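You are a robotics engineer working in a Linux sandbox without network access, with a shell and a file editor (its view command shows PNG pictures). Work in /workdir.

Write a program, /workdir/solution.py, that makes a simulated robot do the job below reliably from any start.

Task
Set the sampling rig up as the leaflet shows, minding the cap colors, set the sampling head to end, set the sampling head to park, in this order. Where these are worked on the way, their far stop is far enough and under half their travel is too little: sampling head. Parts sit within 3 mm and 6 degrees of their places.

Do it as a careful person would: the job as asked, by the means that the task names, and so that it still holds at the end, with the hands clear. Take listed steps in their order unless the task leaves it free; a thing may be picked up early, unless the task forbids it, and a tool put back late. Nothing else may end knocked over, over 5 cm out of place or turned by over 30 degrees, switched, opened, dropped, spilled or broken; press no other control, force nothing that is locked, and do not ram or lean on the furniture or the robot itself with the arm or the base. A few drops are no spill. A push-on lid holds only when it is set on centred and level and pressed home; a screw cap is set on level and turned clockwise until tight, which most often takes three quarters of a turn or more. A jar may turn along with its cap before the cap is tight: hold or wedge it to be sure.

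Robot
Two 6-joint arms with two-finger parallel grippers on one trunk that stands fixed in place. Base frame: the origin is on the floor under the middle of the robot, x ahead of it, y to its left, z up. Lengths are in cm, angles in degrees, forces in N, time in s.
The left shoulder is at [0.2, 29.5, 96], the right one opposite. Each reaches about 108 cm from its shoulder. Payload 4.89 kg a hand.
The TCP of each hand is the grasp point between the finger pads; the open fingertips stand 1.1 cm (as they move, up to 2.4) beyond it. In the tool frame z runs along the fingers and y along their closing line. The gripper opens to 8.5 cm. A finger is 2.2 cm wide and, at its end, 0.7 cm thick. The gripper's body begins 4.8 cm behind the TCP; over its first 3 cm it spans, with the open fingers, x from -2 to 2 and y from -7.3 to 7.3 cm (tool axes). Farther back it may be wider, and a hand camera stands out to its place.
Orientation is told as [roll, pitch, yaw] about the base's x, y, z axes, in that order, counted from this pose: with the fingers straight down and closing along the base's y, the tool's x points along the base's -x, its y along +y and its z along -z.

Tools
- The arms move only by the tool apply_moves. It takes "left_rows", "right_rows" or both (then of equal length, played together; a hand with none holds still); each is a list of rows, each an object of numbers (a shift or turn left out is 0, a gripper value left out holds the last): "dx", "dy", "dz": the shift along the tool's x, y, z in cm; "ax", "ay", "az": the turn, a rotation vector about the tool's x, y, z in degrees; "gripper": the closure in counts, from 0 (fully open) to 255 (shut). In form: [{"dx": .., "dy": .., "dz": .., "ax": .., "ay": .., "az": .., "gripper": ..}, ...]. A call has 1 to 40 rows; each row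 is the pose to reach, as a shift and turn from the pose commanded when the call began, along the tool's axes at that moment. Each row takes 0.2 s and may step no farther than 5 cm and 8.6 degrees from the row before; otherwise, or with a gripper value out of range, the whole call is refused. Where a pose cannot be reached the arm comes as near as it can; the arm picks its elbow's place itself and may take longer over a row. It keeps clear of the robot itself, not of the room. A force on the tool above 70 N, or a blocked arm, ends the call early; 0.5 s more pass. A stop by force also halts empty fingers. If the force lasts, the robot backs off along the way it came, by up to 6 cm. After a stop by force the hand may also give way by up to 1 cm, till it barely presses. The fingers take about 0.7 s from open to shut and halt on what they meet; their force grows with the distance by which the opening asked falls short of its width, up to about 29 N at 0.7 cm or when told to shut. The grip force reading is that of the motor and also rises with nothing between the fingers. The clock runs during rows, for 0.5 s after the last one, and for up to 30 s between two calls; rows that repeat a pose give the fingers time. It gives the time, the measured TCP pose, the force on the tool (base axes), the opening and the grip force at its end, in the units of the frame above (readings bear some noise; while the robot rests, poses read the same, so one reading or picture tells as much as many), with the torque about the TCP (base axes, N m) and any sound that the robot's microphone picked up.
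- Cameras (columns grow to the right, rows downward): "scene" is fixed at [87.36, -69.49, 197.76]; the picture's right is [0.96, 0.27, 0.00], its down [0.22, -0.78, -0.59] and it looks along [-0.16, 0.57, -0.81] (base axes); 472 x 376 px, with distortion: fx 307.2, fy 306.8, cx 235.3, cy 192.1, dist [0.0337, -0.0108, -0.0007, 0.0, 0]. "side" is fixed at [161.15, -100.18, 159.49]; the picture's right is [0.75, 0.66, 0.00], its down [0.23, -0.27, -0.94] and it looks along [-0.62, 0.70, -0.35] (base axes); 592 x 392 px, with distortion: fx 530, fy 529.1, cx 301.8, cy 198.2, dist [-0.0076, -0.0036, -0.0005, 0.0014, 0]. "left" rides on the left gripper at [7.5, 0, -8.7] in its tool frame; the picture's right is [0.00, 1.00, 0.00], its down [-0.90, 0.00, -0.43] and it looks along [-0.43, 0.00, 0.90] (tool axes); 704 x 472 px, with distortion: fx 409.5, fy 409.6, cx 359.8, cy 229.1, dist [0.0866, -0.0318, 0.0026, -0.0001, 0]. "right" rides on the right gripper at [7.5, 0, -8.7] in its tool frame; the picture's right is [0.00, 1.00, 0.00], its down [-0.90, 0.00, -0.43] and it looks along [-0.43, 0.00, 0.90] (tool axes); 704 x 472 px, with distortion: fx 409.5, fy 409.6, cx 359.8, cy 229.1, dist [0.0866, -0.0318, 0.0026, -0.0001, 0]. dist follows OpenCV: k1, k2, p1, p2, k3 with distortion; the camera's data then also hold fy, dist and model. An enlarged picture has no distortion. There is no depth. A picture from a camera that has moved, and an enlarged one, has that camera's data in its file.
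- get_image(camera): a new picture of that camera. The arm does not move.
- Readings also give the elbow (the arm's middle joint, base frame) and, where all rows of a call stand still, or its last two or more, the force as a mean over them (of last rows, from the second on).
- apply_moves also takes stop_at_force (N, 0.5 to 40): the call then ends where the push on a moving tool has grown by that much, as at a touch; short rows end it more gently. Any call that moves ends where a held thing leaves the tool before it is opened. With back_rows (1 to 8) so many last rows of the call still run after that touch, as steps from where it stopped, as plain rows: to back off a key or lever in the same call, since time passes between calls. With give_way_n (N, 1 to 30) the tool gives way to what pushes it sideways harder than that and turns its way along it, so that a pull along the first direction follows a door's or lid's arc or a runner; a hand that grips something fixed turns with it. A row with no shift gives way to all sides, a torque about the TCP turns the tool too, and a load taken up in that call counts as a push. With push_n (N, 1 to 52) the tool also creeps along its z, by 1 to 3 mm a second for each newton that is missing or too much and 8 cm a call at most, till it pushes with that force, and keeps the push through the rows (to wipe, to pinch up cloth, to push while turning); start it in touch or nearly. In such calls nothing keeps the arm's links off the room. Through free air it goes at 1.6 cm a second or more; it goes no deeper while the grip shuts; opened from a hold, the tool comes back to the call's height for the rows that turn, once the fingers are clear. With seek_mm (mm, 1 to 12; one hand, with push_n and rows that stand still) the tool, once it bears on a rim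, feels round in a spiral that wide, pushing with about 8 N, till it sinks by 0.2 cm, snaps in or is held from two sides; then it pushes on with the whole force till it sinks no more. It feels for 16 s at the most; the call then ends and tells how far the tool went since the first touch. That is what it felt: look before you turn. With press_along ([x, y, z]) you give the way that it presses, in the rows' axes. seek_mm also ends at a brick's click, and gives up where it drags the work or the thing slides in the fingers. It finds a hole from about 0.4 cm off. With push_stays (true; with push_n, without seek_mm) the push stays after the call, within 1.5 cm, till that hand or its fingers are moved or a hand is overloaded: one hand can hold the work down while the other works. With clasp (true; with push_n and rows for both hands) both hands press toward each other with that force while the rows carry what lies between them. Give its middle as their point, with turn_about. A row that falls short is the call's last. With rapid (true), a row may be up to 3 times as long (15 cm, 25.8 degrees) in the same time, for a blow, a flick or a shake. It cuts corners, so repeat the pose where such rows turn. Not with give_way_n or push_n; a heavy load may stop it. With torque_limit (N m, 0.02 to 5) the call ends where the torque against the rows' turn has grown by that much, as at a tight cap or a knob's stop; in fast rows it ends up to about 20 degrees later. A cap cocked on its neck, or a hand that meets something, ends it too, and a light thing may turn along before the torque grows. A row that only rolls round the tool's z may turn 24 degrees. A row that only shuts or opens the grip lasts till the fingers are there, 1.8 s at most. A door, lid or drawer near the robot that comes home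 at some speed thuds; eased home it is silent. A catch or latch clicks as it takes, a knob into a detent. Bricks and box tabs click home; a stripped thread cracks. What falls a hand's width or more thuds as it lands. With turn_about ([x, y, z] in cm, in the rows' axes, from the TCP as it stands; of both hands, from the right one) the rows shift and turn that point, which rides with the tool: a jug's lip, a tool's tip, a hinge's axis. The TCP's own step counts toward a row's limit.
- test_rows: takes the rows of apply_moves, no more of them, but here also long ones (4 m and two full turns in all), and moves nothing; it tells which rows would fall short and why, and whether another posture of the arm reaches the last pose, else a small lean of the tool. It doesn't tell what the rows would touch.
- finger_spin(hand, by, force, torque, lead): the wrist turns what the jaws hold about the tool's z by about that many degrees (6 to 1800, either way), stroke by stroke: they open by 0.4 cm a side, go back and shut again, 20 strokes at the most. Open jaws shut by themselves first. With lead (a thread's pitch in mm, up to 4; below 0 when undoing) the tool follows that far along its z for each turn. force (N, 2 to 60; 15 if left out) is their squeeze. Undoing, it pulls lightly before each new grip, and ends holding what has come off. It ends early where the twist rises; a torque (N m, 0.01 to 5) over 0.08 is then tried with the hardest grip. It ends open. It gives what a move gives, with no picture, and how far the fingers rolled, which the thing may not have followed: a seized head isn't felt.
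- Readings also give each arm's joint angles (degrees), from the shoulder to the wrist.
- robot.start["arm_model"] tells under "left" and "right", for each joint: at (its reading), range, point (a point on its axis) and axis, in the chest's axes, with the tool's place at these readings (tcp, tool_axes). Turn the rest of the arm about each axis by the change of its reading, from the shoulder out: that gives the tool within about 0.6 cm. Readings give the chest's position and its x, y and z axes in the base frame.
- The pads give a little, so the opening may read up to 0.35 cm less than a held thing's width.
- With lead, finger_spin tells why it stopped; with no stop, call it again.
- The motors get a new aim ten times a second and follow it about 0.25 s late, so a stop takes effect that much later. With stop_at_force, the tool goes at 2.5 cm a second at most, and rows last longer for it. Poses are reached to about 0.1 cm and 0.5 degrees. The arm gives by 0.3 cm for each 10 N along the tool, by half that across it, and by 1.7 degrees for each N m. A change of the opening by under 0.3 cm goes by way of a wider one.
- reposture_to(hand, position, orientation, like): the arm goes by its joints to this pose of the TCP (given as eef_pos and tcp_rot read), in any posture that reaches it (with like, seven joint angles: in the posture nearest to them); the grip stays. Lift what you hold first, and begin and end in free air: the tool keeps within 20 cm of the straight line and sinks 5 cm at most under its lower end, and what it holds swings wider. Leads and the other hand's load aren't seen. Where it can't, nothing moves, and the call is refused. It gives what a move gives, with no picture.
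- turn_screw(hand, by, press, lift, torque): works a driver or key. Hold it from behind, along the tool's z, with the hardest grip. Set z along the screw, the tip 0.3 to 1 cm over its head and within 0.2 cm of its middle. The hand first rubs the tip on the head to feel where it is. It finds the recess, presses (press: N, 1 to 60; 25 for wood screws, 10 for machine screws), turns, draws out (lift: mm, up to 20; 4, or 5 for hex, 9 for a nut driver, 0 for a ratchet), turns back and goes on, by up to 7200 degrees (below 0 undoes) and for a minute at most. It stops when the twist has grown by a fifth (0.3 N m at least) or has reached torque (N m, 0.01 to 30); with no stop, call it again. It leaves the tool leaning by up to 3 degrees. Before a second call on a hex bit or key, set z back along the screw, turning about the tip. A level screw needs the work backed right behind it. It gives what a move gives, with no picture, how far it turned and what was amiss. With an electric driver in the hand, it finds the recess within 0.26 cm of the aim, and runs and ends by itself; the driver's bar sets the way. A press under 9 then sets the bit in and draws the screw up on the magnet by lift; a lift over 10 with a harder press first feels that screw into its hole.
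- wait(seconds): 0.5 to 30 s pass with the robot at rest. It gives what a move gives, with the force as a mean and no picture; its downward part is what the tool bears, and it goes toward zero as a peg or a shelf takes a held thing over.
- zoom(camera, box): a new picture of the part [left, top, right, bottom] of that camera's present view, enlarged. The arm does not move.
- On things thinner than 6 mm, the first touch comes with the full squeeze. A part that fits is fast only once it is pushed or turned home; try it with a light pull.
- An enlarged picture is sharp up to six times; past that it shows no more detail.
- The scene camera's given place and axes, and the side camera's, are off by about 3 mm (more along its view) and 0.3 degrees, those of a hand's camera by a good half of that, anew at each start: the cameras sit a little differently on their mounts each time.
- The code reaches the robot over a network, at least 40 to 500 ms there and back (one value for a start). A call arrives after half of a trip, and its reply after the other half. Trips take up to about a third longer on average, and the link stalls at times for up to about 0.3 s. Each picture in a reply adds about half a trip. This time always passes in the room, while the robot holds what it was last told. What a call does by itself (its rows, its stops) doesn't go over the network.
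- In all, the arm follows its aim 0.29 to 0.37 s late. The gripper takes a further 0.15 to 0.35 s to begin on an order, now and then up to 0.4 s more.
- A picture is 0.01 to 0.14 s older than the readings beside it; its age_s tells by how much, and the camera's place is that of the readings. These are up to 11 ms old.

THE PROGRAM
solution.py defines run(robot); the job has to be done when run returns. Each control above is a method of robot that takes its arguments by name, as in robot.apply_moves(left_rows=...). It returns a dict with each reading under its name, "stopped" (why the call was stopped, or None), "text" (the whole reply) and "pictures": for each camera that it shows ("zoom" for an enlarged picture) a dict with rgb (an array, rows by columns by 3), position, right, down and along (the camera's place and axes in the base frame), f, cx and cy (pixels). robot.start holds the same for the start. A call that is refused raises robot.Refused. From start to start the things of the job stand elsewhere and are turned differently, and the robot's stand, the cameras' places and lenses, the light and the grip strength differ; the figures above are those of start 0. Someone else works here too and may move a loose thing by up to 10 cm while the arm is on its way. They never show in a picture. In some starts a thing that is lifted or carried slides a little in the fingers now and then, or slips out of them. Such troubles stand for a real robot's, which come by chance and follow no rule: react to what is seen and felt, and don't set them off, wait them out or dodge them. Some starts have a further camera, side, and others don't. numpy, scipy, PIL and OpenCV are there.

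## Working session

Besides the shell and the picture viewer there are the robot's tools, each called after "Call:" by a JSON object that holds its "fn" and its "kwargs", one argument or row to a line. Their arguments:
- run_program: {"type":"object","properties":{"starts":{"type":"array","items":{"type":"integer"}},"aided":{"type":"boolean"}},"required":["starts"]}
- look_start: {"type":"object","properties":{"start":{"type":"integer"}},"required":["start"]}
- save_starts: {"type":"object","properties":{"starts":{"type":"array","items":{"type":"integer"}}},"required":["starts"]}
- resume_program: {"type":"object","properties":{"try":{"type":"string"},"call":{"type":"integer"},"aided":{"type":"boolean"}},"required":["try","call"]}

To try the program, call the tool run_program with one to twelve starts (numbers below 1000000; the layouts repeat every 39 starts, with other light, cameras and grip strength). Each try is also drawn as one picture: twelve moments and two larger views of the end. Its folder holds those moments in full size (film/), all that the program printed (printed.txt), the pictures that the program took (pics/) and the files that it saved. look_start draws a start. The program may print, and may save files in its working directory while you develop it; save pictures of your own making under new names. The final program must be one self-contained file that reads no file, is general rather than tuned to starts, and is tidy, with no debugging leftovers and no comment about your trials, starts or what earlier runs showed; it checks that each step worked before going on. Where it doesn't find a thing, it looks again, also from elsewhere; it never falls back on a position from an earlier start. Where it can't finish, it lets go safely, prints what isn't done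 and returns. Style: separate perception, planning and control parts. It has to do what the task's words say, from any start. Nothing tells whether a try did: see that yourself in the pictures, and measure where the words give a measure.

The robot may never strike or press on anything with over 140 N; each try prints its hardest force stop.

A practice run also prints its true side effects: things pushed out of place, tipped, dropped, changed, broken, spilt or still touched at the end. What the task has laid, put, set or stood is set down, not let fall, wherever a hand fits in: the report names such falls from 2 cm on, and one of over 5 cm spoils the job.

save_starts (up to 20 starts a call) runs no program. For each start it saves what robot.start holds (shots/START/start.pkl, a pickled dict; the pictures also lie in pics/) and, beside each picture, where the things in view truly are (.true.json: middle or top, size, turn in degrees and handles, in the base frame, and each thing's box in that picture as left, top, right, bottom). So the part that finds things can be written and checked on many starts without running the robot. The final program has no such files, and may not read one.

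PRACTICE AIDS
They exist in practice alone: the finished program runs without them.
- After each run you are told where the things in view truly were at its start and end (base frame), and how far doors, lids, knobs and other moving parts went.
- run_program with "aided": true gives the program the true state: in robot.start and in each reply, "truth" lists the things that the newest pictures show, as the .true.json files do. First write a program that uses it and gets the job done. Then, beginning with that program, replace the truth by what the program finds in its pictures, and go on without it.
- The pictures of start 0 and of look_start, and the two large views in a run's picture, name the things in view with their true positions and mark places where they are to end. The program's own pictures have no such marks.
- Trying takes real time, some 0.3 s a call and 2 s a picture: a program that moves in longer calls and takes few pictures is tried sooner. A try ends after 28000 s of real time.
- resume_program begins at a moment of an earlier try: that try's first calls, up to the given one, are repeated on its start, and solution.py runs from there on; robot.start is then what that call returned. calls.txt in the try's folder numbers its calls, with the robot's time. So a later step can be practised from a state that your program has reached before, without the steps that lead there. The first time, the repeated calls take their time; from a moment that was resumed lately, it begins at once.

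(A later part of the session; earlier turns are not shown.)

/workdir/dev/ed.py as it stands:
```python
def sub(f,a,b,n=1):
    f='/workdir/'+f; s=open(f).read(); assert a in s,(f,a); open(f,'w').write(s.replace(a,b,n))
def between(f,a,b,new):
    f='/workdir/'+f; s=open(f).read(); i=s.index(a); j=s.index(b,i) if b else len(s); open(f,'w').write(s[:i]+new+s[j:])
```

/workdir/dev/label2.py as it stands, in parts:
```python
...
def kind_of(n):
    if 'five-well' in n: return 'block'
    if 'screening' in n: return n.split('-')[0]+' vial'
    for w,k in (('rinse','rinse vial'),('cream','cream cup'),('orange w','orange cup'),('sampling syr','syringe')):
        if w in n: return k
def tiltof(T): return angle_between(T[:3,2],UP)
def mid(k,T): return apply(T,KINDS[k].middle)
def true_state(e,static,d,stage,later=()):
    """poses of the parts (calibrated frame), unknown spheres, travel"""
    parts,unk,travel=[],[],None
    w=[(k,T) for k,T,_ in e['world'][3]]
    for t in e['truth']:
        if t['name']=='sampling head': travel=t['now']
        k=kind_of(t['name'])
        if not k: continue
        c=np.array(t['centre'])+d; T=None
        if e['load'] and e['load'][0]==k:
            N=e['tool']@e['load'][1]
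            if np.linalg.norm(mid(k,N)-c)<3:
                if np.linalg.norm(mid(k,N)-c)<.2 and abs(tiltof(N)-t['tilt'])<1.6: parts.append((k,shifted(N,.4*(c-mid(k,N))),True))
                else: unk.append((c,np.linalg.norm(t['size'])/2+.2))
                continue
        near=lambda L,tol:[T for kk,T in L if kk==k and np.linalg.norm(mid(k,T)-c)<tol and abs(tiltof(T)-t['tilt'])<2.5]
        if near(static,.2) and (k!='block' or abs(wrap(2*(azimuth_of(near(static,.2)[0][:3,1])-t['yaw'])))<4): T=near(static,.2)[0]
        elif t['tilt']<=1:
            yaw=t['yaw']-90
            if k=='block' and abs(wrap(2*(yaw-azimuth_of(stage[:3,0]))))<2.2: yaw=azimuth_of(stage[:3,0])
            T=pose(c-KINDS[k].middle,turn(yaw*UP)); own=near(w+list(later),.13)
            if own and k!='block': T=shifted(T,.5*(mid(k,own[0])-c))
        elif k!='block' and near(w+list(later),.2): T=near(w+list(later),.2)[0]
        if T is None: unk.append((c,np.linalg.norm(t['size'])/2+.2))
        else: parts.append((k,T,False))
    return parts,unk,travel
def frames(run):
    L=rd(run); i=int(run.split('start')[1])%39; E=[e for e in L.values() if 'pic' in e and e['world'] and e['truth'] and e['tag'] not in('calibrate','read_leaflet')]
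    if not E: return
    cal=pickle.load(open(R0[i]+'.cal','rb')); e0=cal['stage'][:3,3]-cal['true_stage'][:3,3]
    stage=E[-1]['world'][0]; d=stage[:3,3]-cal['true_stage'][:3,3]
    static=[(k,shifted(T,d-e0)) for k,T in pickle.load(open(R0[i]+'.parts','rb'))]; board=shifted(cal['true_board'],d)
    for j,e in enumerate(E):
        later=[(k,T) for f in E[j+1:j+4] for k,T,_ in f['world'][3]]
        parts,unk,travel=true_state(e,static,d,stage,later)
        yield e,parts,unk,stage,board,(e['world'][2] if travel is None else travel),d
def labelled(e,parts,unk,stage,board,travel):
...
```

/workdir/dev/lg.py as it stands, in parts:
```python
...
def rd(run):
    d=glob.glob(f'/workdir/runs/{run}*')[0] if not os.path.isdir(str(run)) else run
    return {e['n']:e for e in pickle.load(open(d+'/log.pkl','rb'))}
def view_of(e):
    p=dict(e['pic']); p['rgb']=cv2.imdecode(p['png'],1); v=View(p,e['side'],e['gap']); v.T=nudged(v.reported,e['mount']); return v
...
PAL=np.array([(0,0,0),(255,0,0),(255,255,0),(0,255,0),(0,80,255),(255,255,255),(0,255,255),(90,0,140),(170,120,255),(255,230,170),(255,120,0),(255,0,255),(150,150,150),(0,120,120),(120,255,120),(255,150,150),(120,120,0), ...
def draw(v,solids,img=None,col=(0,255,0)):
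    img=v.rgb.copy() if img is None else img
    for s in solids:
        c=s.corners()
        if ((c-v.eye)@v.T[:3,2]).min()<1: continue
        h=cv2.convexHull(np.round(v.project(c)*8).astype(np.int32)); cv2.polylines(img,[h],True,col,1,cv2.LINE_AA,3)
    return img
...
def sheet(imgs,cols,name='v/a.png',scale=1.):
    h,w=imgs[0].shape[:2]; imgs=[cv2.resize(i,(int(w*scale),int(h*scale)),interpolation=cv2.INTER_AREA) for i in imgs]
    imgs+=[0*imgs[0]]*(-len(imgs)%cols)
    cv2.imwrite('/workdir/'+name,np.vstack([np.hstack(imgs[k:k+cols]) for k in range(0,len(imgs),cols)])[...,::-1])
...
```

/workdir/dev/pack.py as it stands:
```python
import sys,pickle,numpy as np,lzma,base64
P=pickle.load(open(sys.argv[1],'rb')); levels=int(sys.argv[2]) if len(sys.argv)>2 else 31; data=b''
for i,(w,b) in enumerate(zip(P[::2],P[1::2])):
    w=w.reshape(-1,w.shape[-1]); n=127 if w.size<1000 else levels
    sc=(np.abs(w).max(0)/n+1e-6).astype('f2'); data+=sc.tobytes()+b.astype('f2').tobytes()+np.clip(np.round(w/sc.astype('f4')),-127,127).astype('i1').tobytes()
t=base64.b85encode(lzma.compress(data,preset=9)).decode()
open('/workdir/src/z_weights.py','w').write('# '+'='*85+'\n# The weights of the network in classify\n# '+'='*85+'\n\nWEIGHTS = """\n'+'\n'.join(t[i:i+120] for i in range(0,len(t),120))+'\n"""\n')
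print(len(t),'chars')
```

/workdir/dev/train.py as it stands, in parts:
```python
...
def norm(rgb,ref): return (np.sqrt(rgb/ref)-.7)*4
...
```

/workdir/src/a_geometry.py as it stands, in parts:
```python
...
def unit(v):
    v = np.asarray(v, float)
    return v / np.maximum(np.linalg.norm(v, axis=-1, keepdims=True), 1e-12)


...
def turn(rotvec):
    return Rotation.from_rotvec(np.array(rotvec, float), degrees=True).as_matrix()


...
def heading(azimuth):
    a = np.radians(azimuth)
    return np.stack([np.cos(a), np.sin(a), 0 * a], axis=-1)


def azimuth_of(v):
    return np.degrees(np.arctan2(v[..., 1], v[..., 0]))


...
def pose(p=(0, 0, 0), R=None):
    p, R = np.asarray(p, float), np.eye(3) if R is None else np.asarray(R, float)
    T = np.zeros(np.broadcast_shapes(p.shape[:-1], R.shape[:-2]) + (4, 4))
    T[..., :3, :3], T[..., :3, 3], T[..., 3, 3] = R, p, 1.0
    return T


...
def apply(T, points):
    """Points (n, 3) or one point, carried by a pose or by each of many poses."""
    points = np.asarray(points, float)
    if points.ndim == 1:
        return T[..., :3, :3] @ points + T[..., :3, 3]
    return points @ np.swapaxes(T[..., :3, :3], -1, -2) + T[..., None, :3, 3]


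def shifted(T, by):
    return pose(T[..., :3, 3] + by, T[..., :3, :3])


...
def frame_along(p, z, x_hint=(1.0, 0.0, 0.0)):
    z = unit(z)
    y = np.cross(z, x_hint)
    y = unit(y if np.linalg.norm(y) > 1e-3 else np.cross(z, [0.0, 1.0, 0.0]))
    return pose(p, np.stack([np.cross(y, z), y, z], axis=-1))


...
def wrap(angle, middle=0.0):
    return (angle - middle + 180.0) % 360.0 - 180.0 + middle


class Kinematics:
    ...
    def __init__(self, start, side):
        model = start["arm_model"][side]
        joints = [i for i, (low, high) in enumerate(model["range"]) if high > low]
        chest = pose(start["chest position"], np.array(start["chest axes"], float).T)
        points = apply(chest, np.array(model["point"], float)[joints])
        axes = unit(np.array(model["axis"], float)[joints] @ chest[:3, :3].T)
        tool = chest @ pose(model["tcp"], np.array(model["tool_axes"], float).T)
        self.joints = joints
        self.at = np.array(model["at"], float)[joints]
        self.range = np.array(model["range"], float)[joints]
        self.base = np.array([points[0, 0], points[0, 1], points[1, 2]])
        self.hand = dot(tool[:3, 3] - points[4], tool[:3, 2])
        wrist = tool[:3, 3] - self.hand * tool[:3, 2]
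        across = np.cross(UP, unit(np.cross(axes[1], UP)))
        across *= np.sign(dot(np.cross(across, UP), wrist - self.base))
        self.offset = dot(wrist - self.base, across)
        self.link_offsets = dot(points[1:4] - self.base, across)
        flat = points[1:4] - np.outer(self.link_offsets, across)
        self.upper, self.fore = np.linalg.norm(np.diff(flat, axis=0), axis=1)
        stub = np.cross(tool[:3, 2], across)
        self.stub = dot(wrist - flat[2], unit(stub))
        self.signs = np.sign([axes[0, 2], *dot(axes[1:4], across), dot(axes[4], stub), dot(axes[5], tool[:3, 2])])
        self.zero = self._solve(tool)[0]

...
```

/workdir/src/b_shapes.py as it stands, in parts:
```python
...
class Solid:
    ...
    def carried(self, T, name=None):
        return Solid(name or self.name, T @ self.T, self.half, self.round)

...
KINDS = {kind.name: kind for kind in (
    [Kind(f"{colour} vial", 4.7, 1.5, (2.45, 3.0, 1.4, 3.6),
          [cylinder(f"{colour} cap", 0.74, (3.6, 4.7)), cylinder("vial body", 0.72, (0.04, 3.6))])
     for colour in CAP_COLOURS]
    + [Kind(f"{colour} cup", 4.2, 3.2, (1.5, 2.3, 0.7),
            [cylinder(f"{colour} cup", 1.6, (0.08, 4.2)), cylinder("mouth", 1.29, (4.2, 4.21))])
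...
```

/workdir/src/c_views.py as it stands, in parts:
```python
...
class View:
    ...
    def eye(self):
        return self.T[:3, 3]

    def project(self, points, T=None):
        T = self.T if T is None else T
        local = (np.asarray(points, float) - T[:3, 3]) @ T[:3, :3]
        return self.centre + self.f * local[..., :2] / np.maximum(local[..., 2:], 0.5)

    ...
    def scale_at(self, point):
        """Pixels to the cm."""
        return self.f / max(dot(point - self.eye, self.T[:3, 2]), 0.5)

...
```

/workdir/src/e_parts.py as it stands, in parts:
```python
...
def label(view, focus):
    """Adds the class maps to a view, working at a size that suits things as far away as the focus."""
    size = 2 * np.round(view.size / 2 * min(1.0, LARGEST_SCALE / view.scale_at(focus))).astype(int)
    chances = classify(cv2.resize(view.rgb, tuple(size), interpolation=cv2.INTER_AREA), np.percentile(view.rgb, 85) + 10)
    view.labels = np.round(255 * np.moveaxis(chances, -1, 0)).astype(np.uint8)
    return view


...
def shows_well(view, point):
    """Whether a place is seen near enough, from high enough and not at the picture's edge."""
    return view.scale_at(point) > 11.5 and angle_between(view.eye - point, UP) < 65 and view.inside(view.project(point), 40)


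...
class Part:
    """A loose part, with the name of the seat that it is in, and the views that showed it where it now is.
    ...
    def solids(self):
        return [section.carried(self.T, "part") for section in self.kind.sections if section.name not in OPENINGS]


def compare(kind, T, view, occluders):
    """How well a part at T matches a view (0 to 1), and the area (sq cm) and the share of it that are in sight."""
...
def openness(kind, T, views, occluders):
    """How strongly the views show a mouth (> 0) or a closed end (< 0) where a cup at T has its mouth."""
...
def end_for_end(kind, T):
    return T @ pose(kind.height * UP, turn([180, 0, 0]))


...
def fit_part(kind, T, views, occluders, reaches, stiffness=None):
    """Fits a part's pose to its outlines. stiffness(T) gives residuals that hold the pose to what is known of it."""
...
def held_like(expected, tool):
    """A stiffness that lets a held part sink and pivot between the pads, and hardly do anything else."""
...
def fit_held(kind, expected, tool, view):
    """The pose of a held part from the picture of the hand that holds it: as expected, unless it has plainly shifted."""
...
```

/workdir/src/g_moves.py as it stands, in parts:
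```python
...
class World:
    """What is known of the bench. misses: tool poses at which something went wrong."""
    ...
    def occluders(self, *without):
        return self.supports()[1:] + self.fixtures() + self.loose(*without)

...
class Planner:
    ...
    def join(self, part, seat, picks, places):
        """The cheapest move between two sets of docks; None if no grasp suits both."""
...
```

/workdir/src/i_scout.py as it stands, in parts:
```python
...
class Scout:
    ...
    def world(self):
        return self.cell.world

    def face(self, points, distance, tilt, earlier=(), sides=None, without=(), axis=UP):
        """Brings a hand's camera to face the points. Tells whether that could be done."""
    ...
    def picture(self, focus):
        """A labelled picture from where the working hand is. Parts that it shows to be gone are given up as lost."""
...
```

View /workdir/v/a.png

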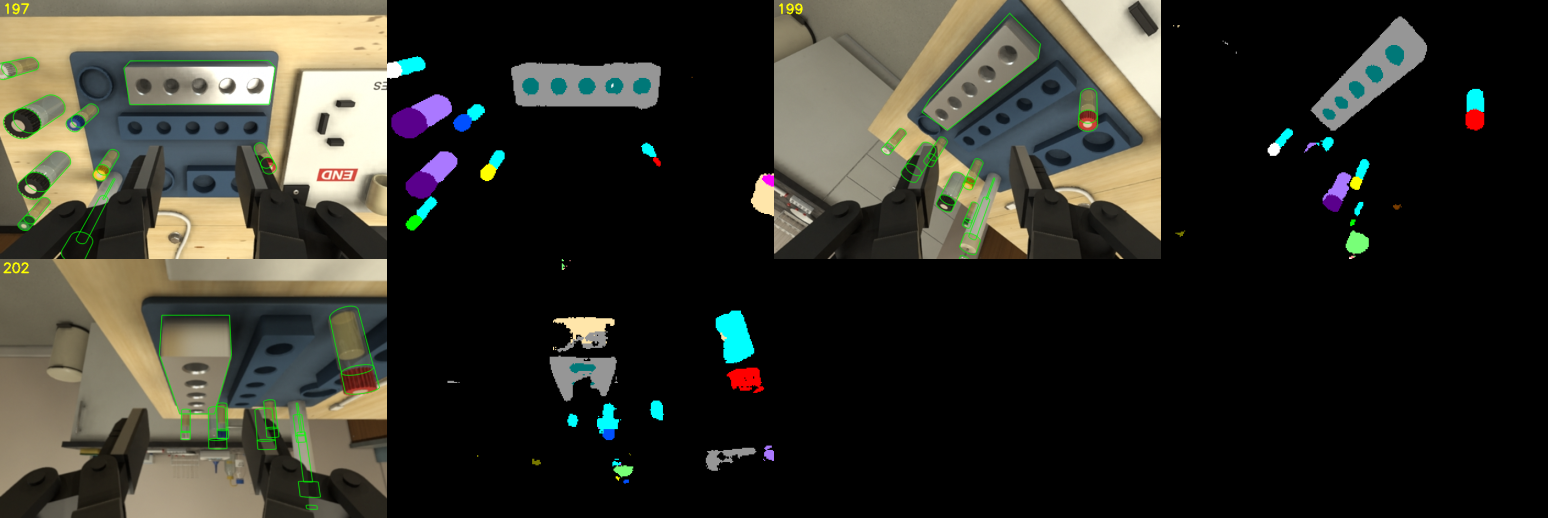

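```bash
cd /workdir; python3 - <<E
import sys; sys.path[:0]=['dev']
from lg import *
L=rd('021_start117')
for n in (150,160,300,400):
    e=next(L[k] for k in range(n,n+50) if k in L and 'pic' in L[k])
    print(e['n'],[t for t in e['truth'] if t.get('tilt',0)>20])
    print([(k,T[:3,2].round(2)) for k,T,s in e['world'][3] if T[2,2]<.9])
E
ls data/set | wc -l; ls data/set | cut -c1-3 | sort | uniq -c; df -h /workdir | tail -1; cat dev/label.py | head -60
```

```text
150 [{'name': 'cream wash cup', 'centre': [80.0, -3.2, 93.7], 'size': [3.2, 3.2, 4.2], 'yaw': 93.0, 'tilt': 90, 'foot_top_z': [91.8, 95.6]}, {'name': 'orange waste cup', 'centre': [78.8, 14.9, 93.7], 'size': [3.2, 3.2, 4.2], 'yaw': -84.0, 'tilt': 90, 'foot_top_z': [91.7, 95.7]}]
[('orange cup', array([-0.99, -0.11, -0.  ]))]
160 [{'name': 'cream wash cup', 'centre': [80.0, -3.2, 93.7], 'size': [3.2, 3.2, 4.2], 'yaw': 93.0, 'tilt': 90, 'foot_top_z': [91.8, 95.6]}, {'name': 'orange waste cup', 'centre': [78.8, 14.9, 93.7], 'size': [3.2, 3.2, 4.2], 'yaw': -84.0, 'tilt': 90, 'foot_top_z': [91.7, 95.7]}]
[('orange cup', array([-0.99, -0.11, -0.  ]))]
302 [{'name': 'cream wash cup', 'centre': [80.0, 3.9, 93.7], 'size': [3.2, 3.2, 4.2], 'yaw': 66.0, 'tilt': 91, 'foot_top_z': [91.7, 95.6]}, {'name': 'orange waste cup', 'centre': [86.0, -25.1, 92.3], 'size': [3.2, 3.2, 4.2], 'yaw': -92.0, 'tilt': 90, 'foot_top_z': [90.0, 94.6]}]
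[('orange cup', array([-1.  ,  0.03,  0.  ])), ('cream cup', array([-0.92,  0.39,  0.  ]))]
401 [{'name': 'black-capped rinse vial', 'centre': [78.1, -1.3, 93.5], 'size': [2.8, 2.8, 6.2], 'yaw': -98.0, 'tilt': 90, 'foot_top_z': [91.8, 95.3]}, {'name': 'cream wash cup', 'centre': [80.0, 3.9, 93.7], 'size': [3.2, 3.2, 4.2], 'yaw': 66.0, 'tilt': 91, 'foot_top_z': [91.7, 95.6]}, {'name': 'orange waste cup', 'centre': [86.0, -25.1, 92.3], 'size': [3.2, 3.2, 4.2], 'yaw': -92.0, 'tilt': 90, 'foot_top_z': [90.0, 94.6]}]
[('rinse vial', array([-0.99,  0.15, -0.  ])), ('orange cup', array([-1.  ,  0.01,  0.06]))]
6300
     31 007
    168 008
    354 009
    288 010
    306 011
    188 012
     27 014
    142 015
    709 016
    380 017
   1427 018
   1126 019
   1154 020
/dev/vda        252G   21G   61G  26% /
from gt import *
IGN=255
def scene_solids(stage,board,travel=0.):
    head=stage@pose([0,HEAD_PARK-travel,HEAD_HEIGHT])
    thin=[box('g',(7,9),(-22.5,22.5),(13.8,16.1))]+GANTRY[1:]
    return [s.carried(stage) for s in [PLATE]+thin+RINGS+STOPS]+[s.carried(head) for s in HEAD_SOLIDS]+[s.carried(board) for s in [BOARD,SLEEVE]+BOARD_RACKS]+[s.carried(board@LEAFLET_BY_BOARD) for s in LEAFLET_SOLIDS[:1]]
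def render(v,items,unknown=()):
    H,W=v.rgb.shape[:2]; lab=np.zeros((H,W),'u1'); Z=np.full((H,W),np.inf,'f4')
    rays=v.rays(np.stack(np.meshgrid(np.arange(W),np.arange(H)),-1))
    for s,c in items:
        C=s.corners(); z=(C-v.eye)@v.T[:3,2]
        if z.max()<1: continue
        uv=v.project(C); a=np.clip(np.floor(uv.min(0)-1),0,[W,H]).astype(int); b=np.clip(np.ceil(uv.max(0)+2),0,[W,H]).astype(int)
        if z.min()<1: a,b=(0,0),(W,H)
        sl=np.s_[a[1]:b[1],a[0]:b[0]]
        if c==0:
            m=lab[sl]>0
            if not m.any(): continue
            t=np.full(m.shape,np.inf); t[m]=s.entry(v.eye,rays[sl][m])
        else:
            if rays[sl].size==0: continue
            t=s.entry(v.eye,rays[sl])
        m=t<Z[sl]; Z[sl][m]=t[m]; lab[sl][m]=c
    for c,r in unknown:
        d=c-v.eye; m=(rays@d>0)&(d@d-(rays@d)**2<r*r); lab[m]=IGN
    f=v.fingers
    if v.gap>7: f=cv2.dilate(f.astype('u1'),np.ones((int(5*v.f/409),)*2,'u1'))>0
    lab[f&(lab>0)]=IGN
    return lab
def items_of(parts): return [(s.carried(T),CLASSES.index(s.name)) for k,T in parts for s in KINDS[k].sections]
PAL=np.array([(0,0,0),(0,0,255),(0,255,255),(0,255,0),(255,0,0),(255,255,255),(0,140,140),(255,0,255),(255,200,100),(150,220,255),(0,120,255),(120,0,120),(180,180,180),(80,80,255),(100,255,180),(255,120,200),(200,255,0),(0,0,160),(128,255,128)]+[(90,90,90)]*237,'u1')
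def overlay(rgb,lab,a=.45):
    im=rgb[:,:,::-1].copy(); m=lab>0; im[m]=(im[m]*(1-a)+PAL[lab[m]]*a).astype('u1'); return im
def save(name,v,lab,scale):
    cv2.imwrite(f'data/set/{name}_{scale:.1f}.png',np.dstack([v.rgb,lab]),[cv2.IMWRITE_PNG_COMPRESSION,1])
if __name__=='__main__':
    os.makedirs('data/set',exist_ok=True); ims=[]
    for r in sys.argv[1:]:
        n=os.path.basename(r)
        for f in glob.glob(f'data/set/{n}_*'): os.remove(f)
        V,cal=views_of(r,('part','part zoom','survey','stage','head')); d=cal['stage'][:3,3]-cal['true_stage'][:3,3]
        P=true_parts(V); board=shifted(cal['true_board'],d)
        if os.path.exists(f'data/{n}.parts'): parts=pickle.load(open(f'data/{n}.parts','rb')); unk=[]
        else:
            parts=[(p['kind'],shifted(p['T'],d)) for p in P if p['tilt']<=1]
            unk=[(np.array(p['truth']['centre']),np.hypot(*p['truth']['size'][::2])/2+.2) for p in P if p['tilt']>1]
        assert len(P)==11,(r,len(P))
        items=items_of(parts)+[(box('plug',(13.3,14.5),(-13.7,-10.9),(0,.65)).carried(board),CLASSES.index('plug'))]+[(s,0) for s in scene_solids(cal['stage'],board)]
        for i,v in enumerate(V):
            lab=render(v,items,unk); ok=(lab>0)&(lab<IGN)
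            if ok.sum()<1500 and i%3: continue
            seen=[v.scale_at(apply(T,[0,0,2.])) for k,T in parts if v.inside(v.project(apply(T,[0,0,2.])))]
            save(f'{n}_{i}',v,lab,np.median(seen) if seen else v.f/30)
            if i%4==3 and len(ims)<9: ims.append(overlay(v.rgb,lab))
    cv2.imwrite('v/a.png',sheet(ims,3,600,402))
```

```bash
cd /workdir; cat > dev/q7.py <<E
from lg import *
from label2 import kind_of, mid
from collections import Counter
for run in sorted(glob.glob('/workdir/runs/021*'))+['/workdir/runs/020_start112']:
    L=rd(run); c=Counter()
    for e in L.values():
        if 'pic' not in e or not e['world']: continue
        for t in e['truth']:
            k=kind_of(t['name'])
            if k and 60<t['tilt']<120:
                for kk,T,_ in e['world'][3]:
                    if kk==k and np.linalg.norm(mid(k,T)-t['centre'])<.5 and not (e['load'] and e['load'][0]==k):
                        c[k,int(round(wrap(t['yaw']-azimuth_of(T[:3,2]))/10)*10)]+=1
    print(run[-12:],sorted(c.items()))
E
cd dev; python3 q7.py
```

```text
021_start117 [(('cream cup', -90), 156), (('orange cup', 90), 238), (('red vial', -90), 14), (('rinse vial', 90), 112), (('white vial', 90), 5)]
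021_start118 [(('cream cup', 90), 136), (('orange cup', -90), 102), (('orange cup', 90), 50), (('rinse vial', 90), 222), (('white vial', 90), 68), (('yellow vial', -90), 19)]
021_start120 [(('cream cup', 90), 4), (('orange cup', 90), 287), (('red vial', -90), 90), (('rinse vial', 90), 243), (('white vial', -90), 338), (('yellow vial', 90), 10)]
021_start122 [(('cream cup', -90), 5), (('cream cup', 90), 27), (('green vial', -90), 63), (('orange cup', -90), 175), (('red vial', -90), 10), (('rinse vial', -90), 136), (('white vial', -90), 194)]
021_start126 [(('blue vial', -90), 99), (('cream cup', 90), 302), (('orange cup', -90), 228), (('red vial', -90), 10), (('rinse vial', 90), 251), (('white vial', 90), 5)]
021_start131 [(('cream cup', 90), 5), (('orange cup', -90), 133), (('red vial', -90), 88), (('white vial', -90), 310), (('yellow vial', 90), 5)]
021_start135 [(('cream cup', 90), 66), (('green vial', 90), 148), (('orange cup', 90), 123), (('rinse vial', 90), 119), (('white vial', -90), 170), (('yellow vial', -90), 46)]
021_start147 [(('blue vial', -90), 10), (('cream cup', 90), 5), (('orange cup', 90), 307), (('rinse vial', -90), 252), (('white vial', 90), 374), (('yellow vial', 90), 93)]
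020_start112 [(('orange cup', -90), 45), (('orange cup', -70), 5), (('orange cup', 90), 6), (('rinse vial', -90), 70)]
```

```bash
cd /workdir/dev; python3 - <<E
from ed import *
sub('dev/label2.py',"def true_state(e,static,d,stage,later=()):","def true_state(e,static,d,stage,later=(),history=None):")
sub('dev/label2.py',"        elif k!='block' and near(w+list(later),.2): T=near(w+list(later),.2)[0]\n","""        elif k!='block' and t['tilt']>=179: T=pose(c+KINDS[k].middle,turn([180,0,0]))
        elif k not in('block','syringe') and abs(t['tilt']-90)<=1 and history is not None:
            axis=heading(t['yaw']+90); own=[T for kk,T in w+list(later) if kk==k and np.linalg.norm(mid(k,T)-c)<1.2 and abs(T[:3,2]@axis)>.9]
            old=[h for h in history if h[0]==k and np.linalg.norm(h[1]-c)<.5 and abs(h[2]@axis)>.98]
            sign=np.sign(old[0][2]@axis) if old else np.sign(own[0][:3,2]@axis) if own else 0
            if sign:
                if not old: history.append((k,c,sign*axis,e['n']))
                T=frame_along(c-KINDS[k].height/2*sign*axis,sign*axis); own=near(w+list(later),.13)
                if own: T=shifted(T,.5*(mid(k,own[0])-c))
        elif k!='block' and near(w+list(later),.2): T=near(w+list(later),.2)[0]
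""")
sub('dev/label2.py',"    for j,e in enumerate(E):\n","    history=[]\n    for j,e in enumerate(E):\n")
sub('dev/label2.py',"true_state(e,static,d,stage,later)\n","true_state(e,static,d,stage,later,history)\n")
E
cat > q8.py <<E
"""montage of lying cups with labelled mouth"""
from label2 import *
ims=[]
for run in sys.argv[1:]:
    best={}
    for e,parts,unk,stage,board,travel,d in frames(run):
        for k,T,h in parts:
            if k.endswith('cup') and abs(T[2,2])<.5 and not h:
                cam=np.array(e['pic']['position']); m=apply(T,[0,0,4.2]); f=unit(cam-m)@T[:3,2]; along=unit(m-cam)@e['pic']['along']
                key=(k,*np.round(mid(k,T)/1.5),*np.round(T[:2,2]))
                s=abs(f)-np.linalg.norm(cam-m)/100
                if along>.93 and (m-cam)@e['pic']['down']<1 and s>best.get(key,(-9,))[0]: best[key]=(s,e,T,k,f)
    for s,e,T,k,f in best.values():
        v=view_of(e); im=draw(v,[KINDS[k].sections[1].carried(T)]) if f>0 else v.rgb.copy(); c=v.project(mid(k,T)); r=4*v.scale_at(mid(k,T))
        im=cv2.warpAffine(im,np.array([[r/75,0,c[0]-r],[0,r/75,c[1]-r]]),(150,150),flags=cv2.WARP_INVERSE_MAP|cv2.INTER_LINEAR)
        cv2.putText(im,f"{run[-3:]} {e['n']} {'open' if f>0 else 'shut'}",(2,14),0,.45,(255,0,0),1); ims.append(im)
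sheet(ims,10)
E
python3 q8.py $(cd ../runs; ls -d 021*) 020_start112
```

```text
(no output)
```

View /workdir/v/a.png

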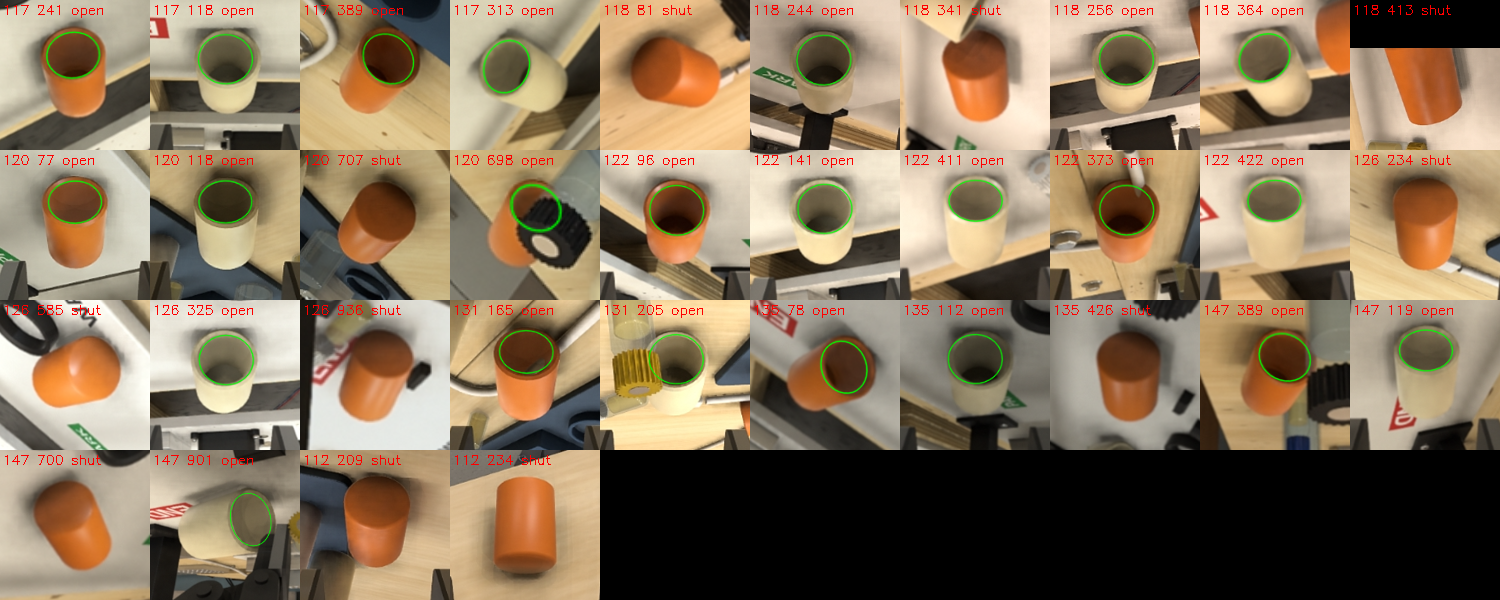

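```bash
cd /workdir; (python3 dev/label2.py 021_start117 021_start118 021_start120 021_start122 020_start112 > /tmp/l1.txt 2>&1 &  python3 dev/label2.py 021_start126 021_start131 021_start135 021_start147 > /tmp/l2.txt 2>&1; wait); cat /tmp/l1.txt /tmp/l2.txt; ls data/set | cut -c1-3 | sort | uniq -c; ls data/set | grep -c _h; free -g; cat data/train5.txt | tail -5; ls dev
```

```text
021_start117 239
021_start118 158
021_start120 435
021_start122 308
020_start112 107
021_start126 400
021_start131 319
021_start135 262
021_start147 462
     31 007
    168 008
    354 009
    288 010
    306 011
    188 012
     27 014
    142 015
    709 016
    380 017
   1427 018
   1126 019
   1261 020
   2583 021
512
               total        used        free      shared  buff/cache   available
Mem:               3           0           1           0           2           3
Swap:              0           0           0
6000 1068 0.1932
6500 1159 0.1875
7000 1235 0.1811
7500 1303 0.1741
8000 1392 0.1781
__pycache__
build.py
collect.py
data.py
ed.py
fitstage.py
gt.py
label.py
label2.py
lg.py
lib0.py
old_solution.py
ov.py
p1.py
p2.py
p3.py
p4.py
p5.py
p6.py
pack.py
plot.py
prep.py
q1.py
q2.py
q3.py
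q4.py
q5.py
q6.py
q7.py
q8.py
rect.py
show.py
shuffle.py
spy.py
t1.py
t2.py
t3.py
t4.py
t5.py
t6.py
t7.py
t8.py
t9.py
tilted.py
tr.sh
train.py
x1.py
x2.py
xlib.py
```

```bash
cd /workdir; nohup sh -c "python3 dev/train.py 9000 0.002 data/net7a.pkl data/net6.pkl > data/train7a.txt 2>&1; python3 dev/train.py 9000 0.0013 data/net7.pkl data/net7a.pkl > data/train7.txt 2>&1" > /dev/null 2>&1 &
cd /workdir; for r in runs/021*; do echo "== $r"; grep -n -B4 "does not go in" $r/notes.txt | grep -v PRINT | cut -c1-170 | head -12; done
```

```text
== runs/021_start117
40-[302 915s] release None
41-[337 1034s] confirm rinse vial True err [0.05 0.03 0.06] tilt 0.0/0
42-[340 1043s] close_in gap 2.74 off [-0.09  0.02 -0.04] F [0.09 0.05 0.37]
43-[344 1059s] look_in_hand gap 2.74 err [-0.04 -0.13 -0.31] tilt 82.5/90
44:[344 1059s] put_down raised the rinse vial does not go in
== runs/021_start118
13-[113 324s] release None
14-[165 473s] confirm white vial True err [0.02 0.01 0.09] tilt 0.0/0
15-[168 482s] close_in gap 1.43 off [-0.03  0.02 -0.09] F [-0.04  0.15  0.34]
16-[173 500s] look_in_hand gap 1.43 err [-0.01  0.08 -0.22] tilt 81.6/90
17:[173 500s] put_down raised the white vial does not go in
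--
52-[434 1308s] search 3 views, missing []
53-[441 1342s] confirm yellow vial True err [-0.08  0.01 -0.02] tilt 90.0/90
54-[444 1352s] close_in gap 1.44 off [ 0.01 -0.06  0.02] F [ 0.03 -0.16  0.11]
55-[447 1365s] look_in_hand gap 1.44 err [-0.22  0.36 -0.47] tilt 72.6/90
56:[447 1365s] put_down raised the yellow vial does not go in
== runs/021_start120
36-[384 971s] look_in_hand gap 3.19 err [-0.06 -0.06  0.03] tilt 90.4/90
37-[386 975s] lower False off [-0.06 -0.06  1.58] F [-0.1  0.4  3.1]
38-[389 978s] look_in_hand gap 3.19 err [-0.11 -0.03  0.02] tilt 90.0/90
39-[391 982s] lower False off [-0.03 -0.03  1.44] F [-0.3 -0.9  4.3]
40:[393 986s] put_down raised the orange cup does not go in
== runs/021_start122
== runs/021_start126
51-[419 1094s] search 12 views, missing ['white vial']
52-[426 1118s] confirm rinse vial True err [ 0.03 -0.01  0.02] tilt 0.0/0
53-[429 1126s] close_in gap 2.74 off [ 0.11 -0.02 -0.06] F [-0.05  0.    0.25]
54-[433 1140s] look_in_hand gap 2.74 err [-0.01  0.24 -0.3 ] tilt 82.1/90
55:[433 1140s] put_down raised the rinse vial does not go in
--
70-[577 1488s] search 12 views, missing ['white vial']
71-[587 1521s] confirm orange cup True err [-0.01 -0.01  0.02] tilt 90.0/90
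72-[590 1531s] close_in gap 3.12 off [-0.04  0.   -0.03] F [0.   0.08 0.1 ]
73-[594 1544s] look_in_hand gap 3.12 err [-0.19  0.69 -0.38] tilt 136.3/179
74:[594 1544s] put_down raised the orange cup does not go in
== runs/021_start131
37-[255 673s] search 12 views, missing ['cream cup']
38-[279 725s] search 12 views, missing ['cream cup']
39-[287 759s] confirm rinse vial True err [ 0.01  0.06 -0.06] tilt 0.0/0
40-[290 767s] close_in gap 2.78 off [-0.07  0.11 -0.05] F [ 0.06 -0.11  0.53]
41:[291 769s] put_down raised the rinse vial does not go in
== runs/021_start135
28-[288 763s] lose green vial [ 64.44 -15.54  93.1 ] err [ 0.04 -0.04  0.1 ] tilt 0.0/0
29-[299 796s] confirm orange cup True err [0.05 0.01 0.05] tilt 90.0/90
30-[302 806s] close_in gap 3.08 off [-0.09 -0.04  0.03] F [ 0.02 -0.06  0.01]
31-[305 816s] look_in_hand gap 3.13 err [ 0.2  -0.2  -0.03] tilt 133.4/118
32:[305 816s] put_down raised the orange cup does not go in
== runs/021_start147
```

```bash
cd /workdir/dev; python3 - <<E
from ed import *
between('src/i_scout.py','        for tilt in (12, 42, 26, 8):\n','            for other in self.world.parts:\n                if other is not part and not other.seat','''        for tilts in ((12, 42), (26,), (8,)):
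            part.T = before
            for tilt in tilts:
                if self.face(points, 26 if kind.name == "block" else 21, tilt, views, without=[part]):
                    views.append(self.picture(part.middle))
                if part not in self.world.parts:
                    return False
''')
E
cd ..; sed -n '/def study/,/def confirm/p' src/i_scout.py; cat dev/ed.py; cat dev/build.py; python3 - <<E
import ast,re,glob
src="".join(open(f).read() for f in sorted(glob.glob('/workdir/src/[a-k]_*.py')))
tree=ast.parse(src); names=set()
for n in ast.walk(tree):
    if isinstance(n,(ast.FunctionDef,ast.ClassDef)): names.add(n.name)
    elif isinstance(n,ast.Name) and isinstance(n.ctx,ast.Store): names.add(n.id)
    elif isinstance(n,ast.Attribute) and isinstance(n.ctx,ast.Store): names.add(n.attr)
    elif isinstance(n,ast.arg): names.add(n.arg)
    elif isinstance(n,ast.alias): names.add(n.asname or n.name)
print([n for n in names if n!='*' and len(re.findall(r'\b'+n+r'\b',src))<2])
print(max(len(l) for l in src.splitlines()), sum(len(l)>130 for l in src.splitlines()), sum(len(l)>120 for l in src.splitlines()))
E
```

```text
    def study(self, part):
        """Measures a part and its neighbours from close by, from further sides if need be. Tells whether it was there."""
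        kind, before, views = part.kind, part.T, []
        body = kind.sections[0].carried(before)
        points = np.vstack([body.corners()[::4 if body.round else 1], [part.middle] * 4])
        for tilts in ((12, 42), (26,), (8,)):
            part.T = before
            for tilt in tilts:
                if self.face(points, 26 if kind.name == "block" else 21, tilt, views, without=[part]):
                    views.append(self.picture(part.middle))
                if part not in self.world.parts:
                    return False
            for other in self.world.parts:
                if other is not part and not other.seat and other.views and np.linalg.norm(other.middle - part.middle) < 12:
                    self.refit(other, other.views)
            if len(views) > 1:
                part.views = sorted(views, key=lambda view: -compare(kind, before, view, self.world.occluders(part))[0])[:2]
            if part.views and self.refit(part, part.views) > 0.55:
                if kind.is_cup and abs(part.T[2, 2]) < 0.7:
                    ends = self.look_into(part)
                    part.T = right_way_round(kind, part.T, part.T, ends + views, self.world.occluders(part))
                return part in self.world.parts
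        self.lose(part)
        return False

    def confirm(self, part):
def sub(f,a,b,n=1):
    f='/workdir/'+f; s=open(f).read(); assert a in s,(f,a); open(f,'w').write(s.replace(a,b,n))
def between(f,a,b,new):
    f='/workdir/'+f; s=open(f).read(); i=s.index(a); j=s.index(b,i) if b else len(s); open(f,'w').write(s[:i]+new+s[j:])
import sys,glob,os
def build(files,out='/workdir/solution.py'):
    parts=[]
    for f in files:
        lines=[l for l in open(f).read().split('\n') if '# build: drop' not in l]
        parts.append('\n'.join(lines).strip('\n'))
    open(out,'w').write('\n\n\n'.join(parts)+'\n')
if __name__=='__main__':
    extra=sys.argv[1:]
    build(sorted(glob.glob('/workdir/src/[a-z]_*.py'))+extra)
['__post_init__']
139 7 61
```

```bash
cd /workdir; sleep 570; cat data/train7a.txt; cat dev/q6.py; cat dev/tr.sh
```

```text
84179 weights
50 6 0.1882
500 72 0.2269
1000 157 0.2312
1500 225 0.2373
2000 302 0.2304
2500 390 0.2256
3000 503 0.2236
"""refit of parts that do not stand: tilt and place against the truth, before and after"""
from label2 import *
from i_scout import *
import time,types
for d in sorted(sum((glob.glob(f'/workdir/runs/{a}*') for a in sys.argv[1:]),[])):
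    if not os.path.exists(d+'/log.pkl'): continue
    L=rd(d); E=[e for e in L.values() if 'pic' in e]
    for j,e in enumerate(E):
        if e['tag']!='confirm' or E[j-1]['tag']!='study' or E[j-2]['tag']!='study': continue
        w=world_at(e); P=min(w.parts,key=lambda p:np.linalg.norm(p.middle-apply(e['tool'],[0,0,7.])))
        if P.T[2,2]>.9 or P.kind.name=='block': continue
        ts=[t for t in e['truth'] if kind_of(t['name'])==P.kind.name]
        if not ts: continue
        t=min(ts,key=lambda t:np.linalg.norm(t['centre']-P.middle)); T0=P.T
        V=[label(view_of(x),P.middle) for x in E[j-2:j]]
        s=Scout(types.SimpleNamespace(world=w)); t0=time.process_time(); m=s.refit(P,V)
        print(d[-3:],e['n'],P.kind.name,'true',t['tilt'],'was %.0f now %.0f'%(tiltof(T0),tiltof(P.T)),'err %.2f -> %.2f'%(np.linalg.norm(mid(P.kind.name,T0)-t['centre']),np.linalg.norm(P.middle-t['centre'])),'match %.2f %.2fs'%(m,time.process_time()-t0))
for d in runs/$1*; do echo "== ${d##*start}"; grep "PRINT [TSW]\|] lose\|False\|missing \['\|STOPPED" $d/notes.txt | grep -v "study .* False\|sank and" | cut -c1-140 | awk '{k=$0; sub(/^\[[^]]*\] /,"",k); if (c[k]++<2) print}' | head -${2:-10}; done
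```

```bash
cd /workdir; cat > dev/q9.py <<E
"""in-hand fits against the truth"""
from label2 import *
bad=tot=0
for d in sorted(sum((glob.glob(f'/workdir/runs/{a}*') for a in sys.argv[1:]),[])):
    if not os.path.exists(d+'/log.pkl'): continue
    for e in rd(d).values():
        if e['tag']!='look_in_hand': continue
        k,held=e['load']; X=e['tool']@held; ts=[t for t in e['truth'] if kind_of(t['name'])==k]
        if not ts or k=='syringe': continue
        t=min(ts,key=lambda t:np.linalg.norm(t['centre']-mid(k,X)))
        T=fit_held(KINDS[k],X,e['tool'],label(view_of(e),mid(k,X))); tot+=1
        er=lambda T:(round(np.linalg.norm(mid(k,T)-t['centre']),2),round(tiltof(T)-t['tilt'],1))
        if er(T)[0]>.3 or abs(er(T)[1])>5: bad+=1; print(d[-12:],e['n'],k,'expected',er(X),'fit',er(T),flush=True)
print(bad,'of',tot)
E
cat > dev/q10.py <<E
"""match of true parts in views that show them well, and the mouth test"""
from label2 import *
from collections import defaultdict
M=defaultdict(list); O=[]
for run in sys.argv[1:]:
    for e,parts,unk,stage,board,travel,d in frames(run):
        if e['n']%3 or unk: continue
        w=World(stage,board,travel,[Part(KINDS[k],T) for k,T,h in parts]); v=view_of(e); ax=v.T[:3,2]
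        held=[p for p,q in zip(w.parts,parts) if q[2]]
        if held: continue
        label(v,v.eye+ax*(v.eye[2]-93)/max(-ax[2],.3))
        for p in w.parts:
            m,a,s=compare(p.kind,p.T,v,w.occluders(p))
            if a>.7*p.kind.width**2 and s>.8 and shows_well(v,p.middle): M[p.kind.name,p.T[2,2]>.7].append(m)
            if p.kind.is_cup and s>.8 and shows_well(v,p.middle) and abs(unit(v.eye-p.middle)@p.T[:3,2])>.7:
                O.append((abs(p.T[2,2])>.7,unit(v.eye-p.middle)@p.T[:3,2]>0,openness(p.kind,p.T,[v],w.occluders(p))-openness(p.kind,end_for_end(p.kind,p.T),[v],w.occluders(p))))
for k in sorted(M): m=np.array(M[k]); print(k,len(m),'<.1: %d  <.55: %d  median %.2f'%((m<.1).sum(),(m<.55).sum(),np.median(m)))
O=np.array(O)
for a in (0,1):
    for b in (0,1):
        o=O[(O[:,0]==a)&(O[:,1]==b),2]
        if len(o): print('standing' if a else 'lying','open' if b else 'shut',len(o),np.percentile(o,[0,3,10,50]).round(2))
E
sleep 560; cat data/train7a.txt | tail -2
```

```text
5500 977 0.2041
6000 1070 0.2044
```

```bash
cd /workdir; sleep 575; tail -n2 data/train7a.txt data/train7.txt
```

```text
==> data/train7a.txt <==
8500 1434 0.1752
9000 1493 0.1735

==> data/train7.txt <==
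50 9 0.1875
500 90 0.1876
```

```bash
cd /workdir; sleep 575; tail -n2 data/train7.txt
```

```text
3000 526 0.1956
3500 617 0.1886
```

```bash
cd /workdir; sleep 575; tail -n2 data/train7.txt
```

```text
6500 1120 0.1732
7000 1211 0.1832
```

```bash
cd /workdir; while pgrep -f train.py >/dev/null; do sleep 5; done; tail -n2 data/train7.txt; cp src/z_weights.py data/z_weights6.py; python3 dev/pack.py data/net7.pkl; (python3 dev/q9.py 021 > /tmp/q9.txt 2>&1 & python3 dev/q10.py 021_start117 021_start122 021_start135 021_start147 > /tmp/q10.txt 2>&1; wait); cat /tmp/q9.txt /tmp/q10.txt
```

```text
8500 1486 0.1602
9000 1567 0.1648
71795 chars
021_start117 344 rinse vial expected (np.float64(0.08), np.float64(0.2)) fit (np.float64(0.31), np.float64(-7.6))
021_start117 348 rinse vial expected (np.float64(0.31), np.float64(-7.1)) fit (np.float64(0.31), np.float64(-7.1))
021_start118 173 white vial expected (np.float64(0.14), np.float64(-0.2)) fit (np.float64(0.78), np.float64(-18.4))
021_start118 177 white vial expected (np.float64(0.2), np.float64(-8.0)) fit (np.float64(0.2), np.float64(-8.0))
021_start118 180 white vial expected (np.float64(1.56), np.float64(0.3)) fit (np.float64(1.72), np.float64(-7.9))
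021_start118 452 yellow vial expected (np.float64(0.7), np.float64(-17.0)) fit (np.float64(0.7), np.float64(-17.0))
021_start118 454 yellow vial expected (np.float64(0.3), np.float64(-9.0)) fit (np.float64(0.3), np.float64(-9.0))
021_start120 534 rinse vial expected (np.float64(0.07), np.float64(-0.1)) fit (np.float64(0.36), np.float64(-7.8))
021_start120 537 rinse vial expected (np.float64(0.54), np.float64(-8.0)) fit (np.float64(0.54), np.float64(-8.0))
021_start126 433 rinse vial expected (np.float64(0.13), np.float64(-0.1)) fit (np.float64(0.37), np.float64(-7.8))
021_start126 437 rinse vial expected (np.float64(0.43), np.float64(-6.9)) fit (np.float64(0.43), np.float64(-6.9))
021_start126 599 orange cup expected (np.float64(0.73), np.float64(-39.8)) fit (np.float64(0.39), np.float64(-21.8))
021_start126 602 orange cup expected (np.float64(0.94), np.float64(-10.0)) fit (np.float64(0.94), np.float64(-10.0))
021_start131 627 red vial expected (np.float64(0.43), np.float64(-18.1)) fit (np.float64(0.43), np.float64(-18.1))
021_start135 258 white vial expected (np.float64(0.34), np.float64(0.0)) fit (np.float64(0.34), np.float64(0.0))
021_start135 261 white vial expected (np.float64(0.62), np.float64(-18.1)) fit (np.float64(1.59), np.float64(-10.2))
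021_start135 305 orange cup expected (np.float64(0.86), np.float64(-28.3)) fit (np.float64(0.28), np.float64(15.4))
021_start135 308 orange cup expected (np.float64(0.24), np.float64(15.0)) fit (np.float64(0.24), np.float64(15.0))
021_start135 437 orange cup expected (np.float64(0.06), np.float64(1.8)) fit (np.float64(0.41), np.float64(-15.6))
19 of 77
('block', np.True_) 86 <.1: 0  <.55: 0  median 0.90
('blue vial', np.True_) 95 <.1: 0  <.55: 0  median 0.84
('cream cup', np.False_) 74 <.1: 0  <.55: 1  median 0.88
('cream cup', np.True_) 13 <.1: 0  <.55: 0  median 0.86
('green vial', np.False_) 19 <.1: 0  <.55: 0  median 0.87
('green vial', np.True_) 57 <.1: 1  <.55: 2  median 0.84
('orange cup', np.False_) 102 <.1: 0  <.55: 2  median 0.90
('orange cup', np.True_) 7 <.1: 0  <.55: 0  median 0.89
('red vial', np.False_) 11 <.1: 0  <.55: 3  median 0.63
('red vial', np.True_) 81 <.1: 0  <.55: 0  median 0.86
('rinse vial', np.False_) 40 <.1: 0  <.55: 3  median 0.80
('rinse vial', np.True_) 123 <.1: 0  <.55: 0  median 0.85
('syringe', np.True_) 14 <.1: 0  <.55: 0  median 0.79
('white vial', np.False_) 40 <.1: 0  <.55: 1  median 0.80
('white vial', np.True_) 37 <.1: 0  <.55: 0  median 0.83
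('yellow vial', np.False_) 4 <.1: 0  <.55: 0  median 0.72
('yellow vial', np.True_) 97 <.1: 0  <.55: 2  median 0.85
lying shut 7 [0.1  0.11 0.12 0.15]
lying open 16 [0.1  0.14 0.2  0.24]
standing shut 15 [0.09 0.09 0.11 0.23]
standing open 18 [0.27 0.27 0.28 0.42]
```

```bash
cd /workdir; cat > dev/q11.py <<E
from label2 import *
ims=[]
for a in sys.argv[1:]:
    run,n=a.split(':'); e=rd(run)[int(n)]; k,held=e['load']; X=e['tool']@held; v=label(view_of(e),mid(k,X)); kind=KINDS[k]
    T=fit_held(kind,X,e['tool'],v); R=fit_part(kind,X,[v],[],(0.4,0.25,0.2),held_like(X,e['tool']))
    print(a,k,np.round(compare(kind,X,v,[]),2),np.round(compare(kind,R,v,[]),2),np.round(compare(kind,T,v,[]),2),'axis in tool',held[:3,2])
    im=draw(v,Part(kind,T).solids(),draw(v,Part(kind,X).solids()),(255,0,0)); l=cv2.resize(PAL[v.labels.argmax(0)],tuple(v.size),interpolation=cv2.INTER_NEAREST)
    ims+=[np.vstack([im[130:,200:520],l[130:,200:520]])]
sheet(ims,5)
E
python3 dev/q11.py 021_start117:344 021_start118:173 021_start120:534 021_start126:433 021_start135:437
```

```text
021_start117:344 rinse vial [ 0.7  10.19  0.95] [0.71 9.99 0.95] [0.92 9.08 0.94] axis in tool [ 0.71 -0.   -0.71]
021_start118:173 white vial [0.55 3.11 0.96] [0.58 3.02 0.96] [0.72 2.53 0.98] axis in tool [ 0.71 -0.   -0.71]
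021_start120:534 rinse vial [0.72 9.88 0.95] [0.77 9.88 0.95] [0.91 9.03 0.95] axis in tool [ 0.7   0.   -0.71]
021_start126:433 rinse vial [ 0.72 10.04  0.95] [ 0.78 10.04  0.96] [0.92 9.28 0.95] axis in tool [ 0.71 -0.   -0.71]
021_start135:437 orange cup [ 0.7  14.48  1.  ] [ 0.69 14.48  1.  ] [ 0.85 14.02  1.  ] axis in tool [ 0.97 -0.    0.26]
```

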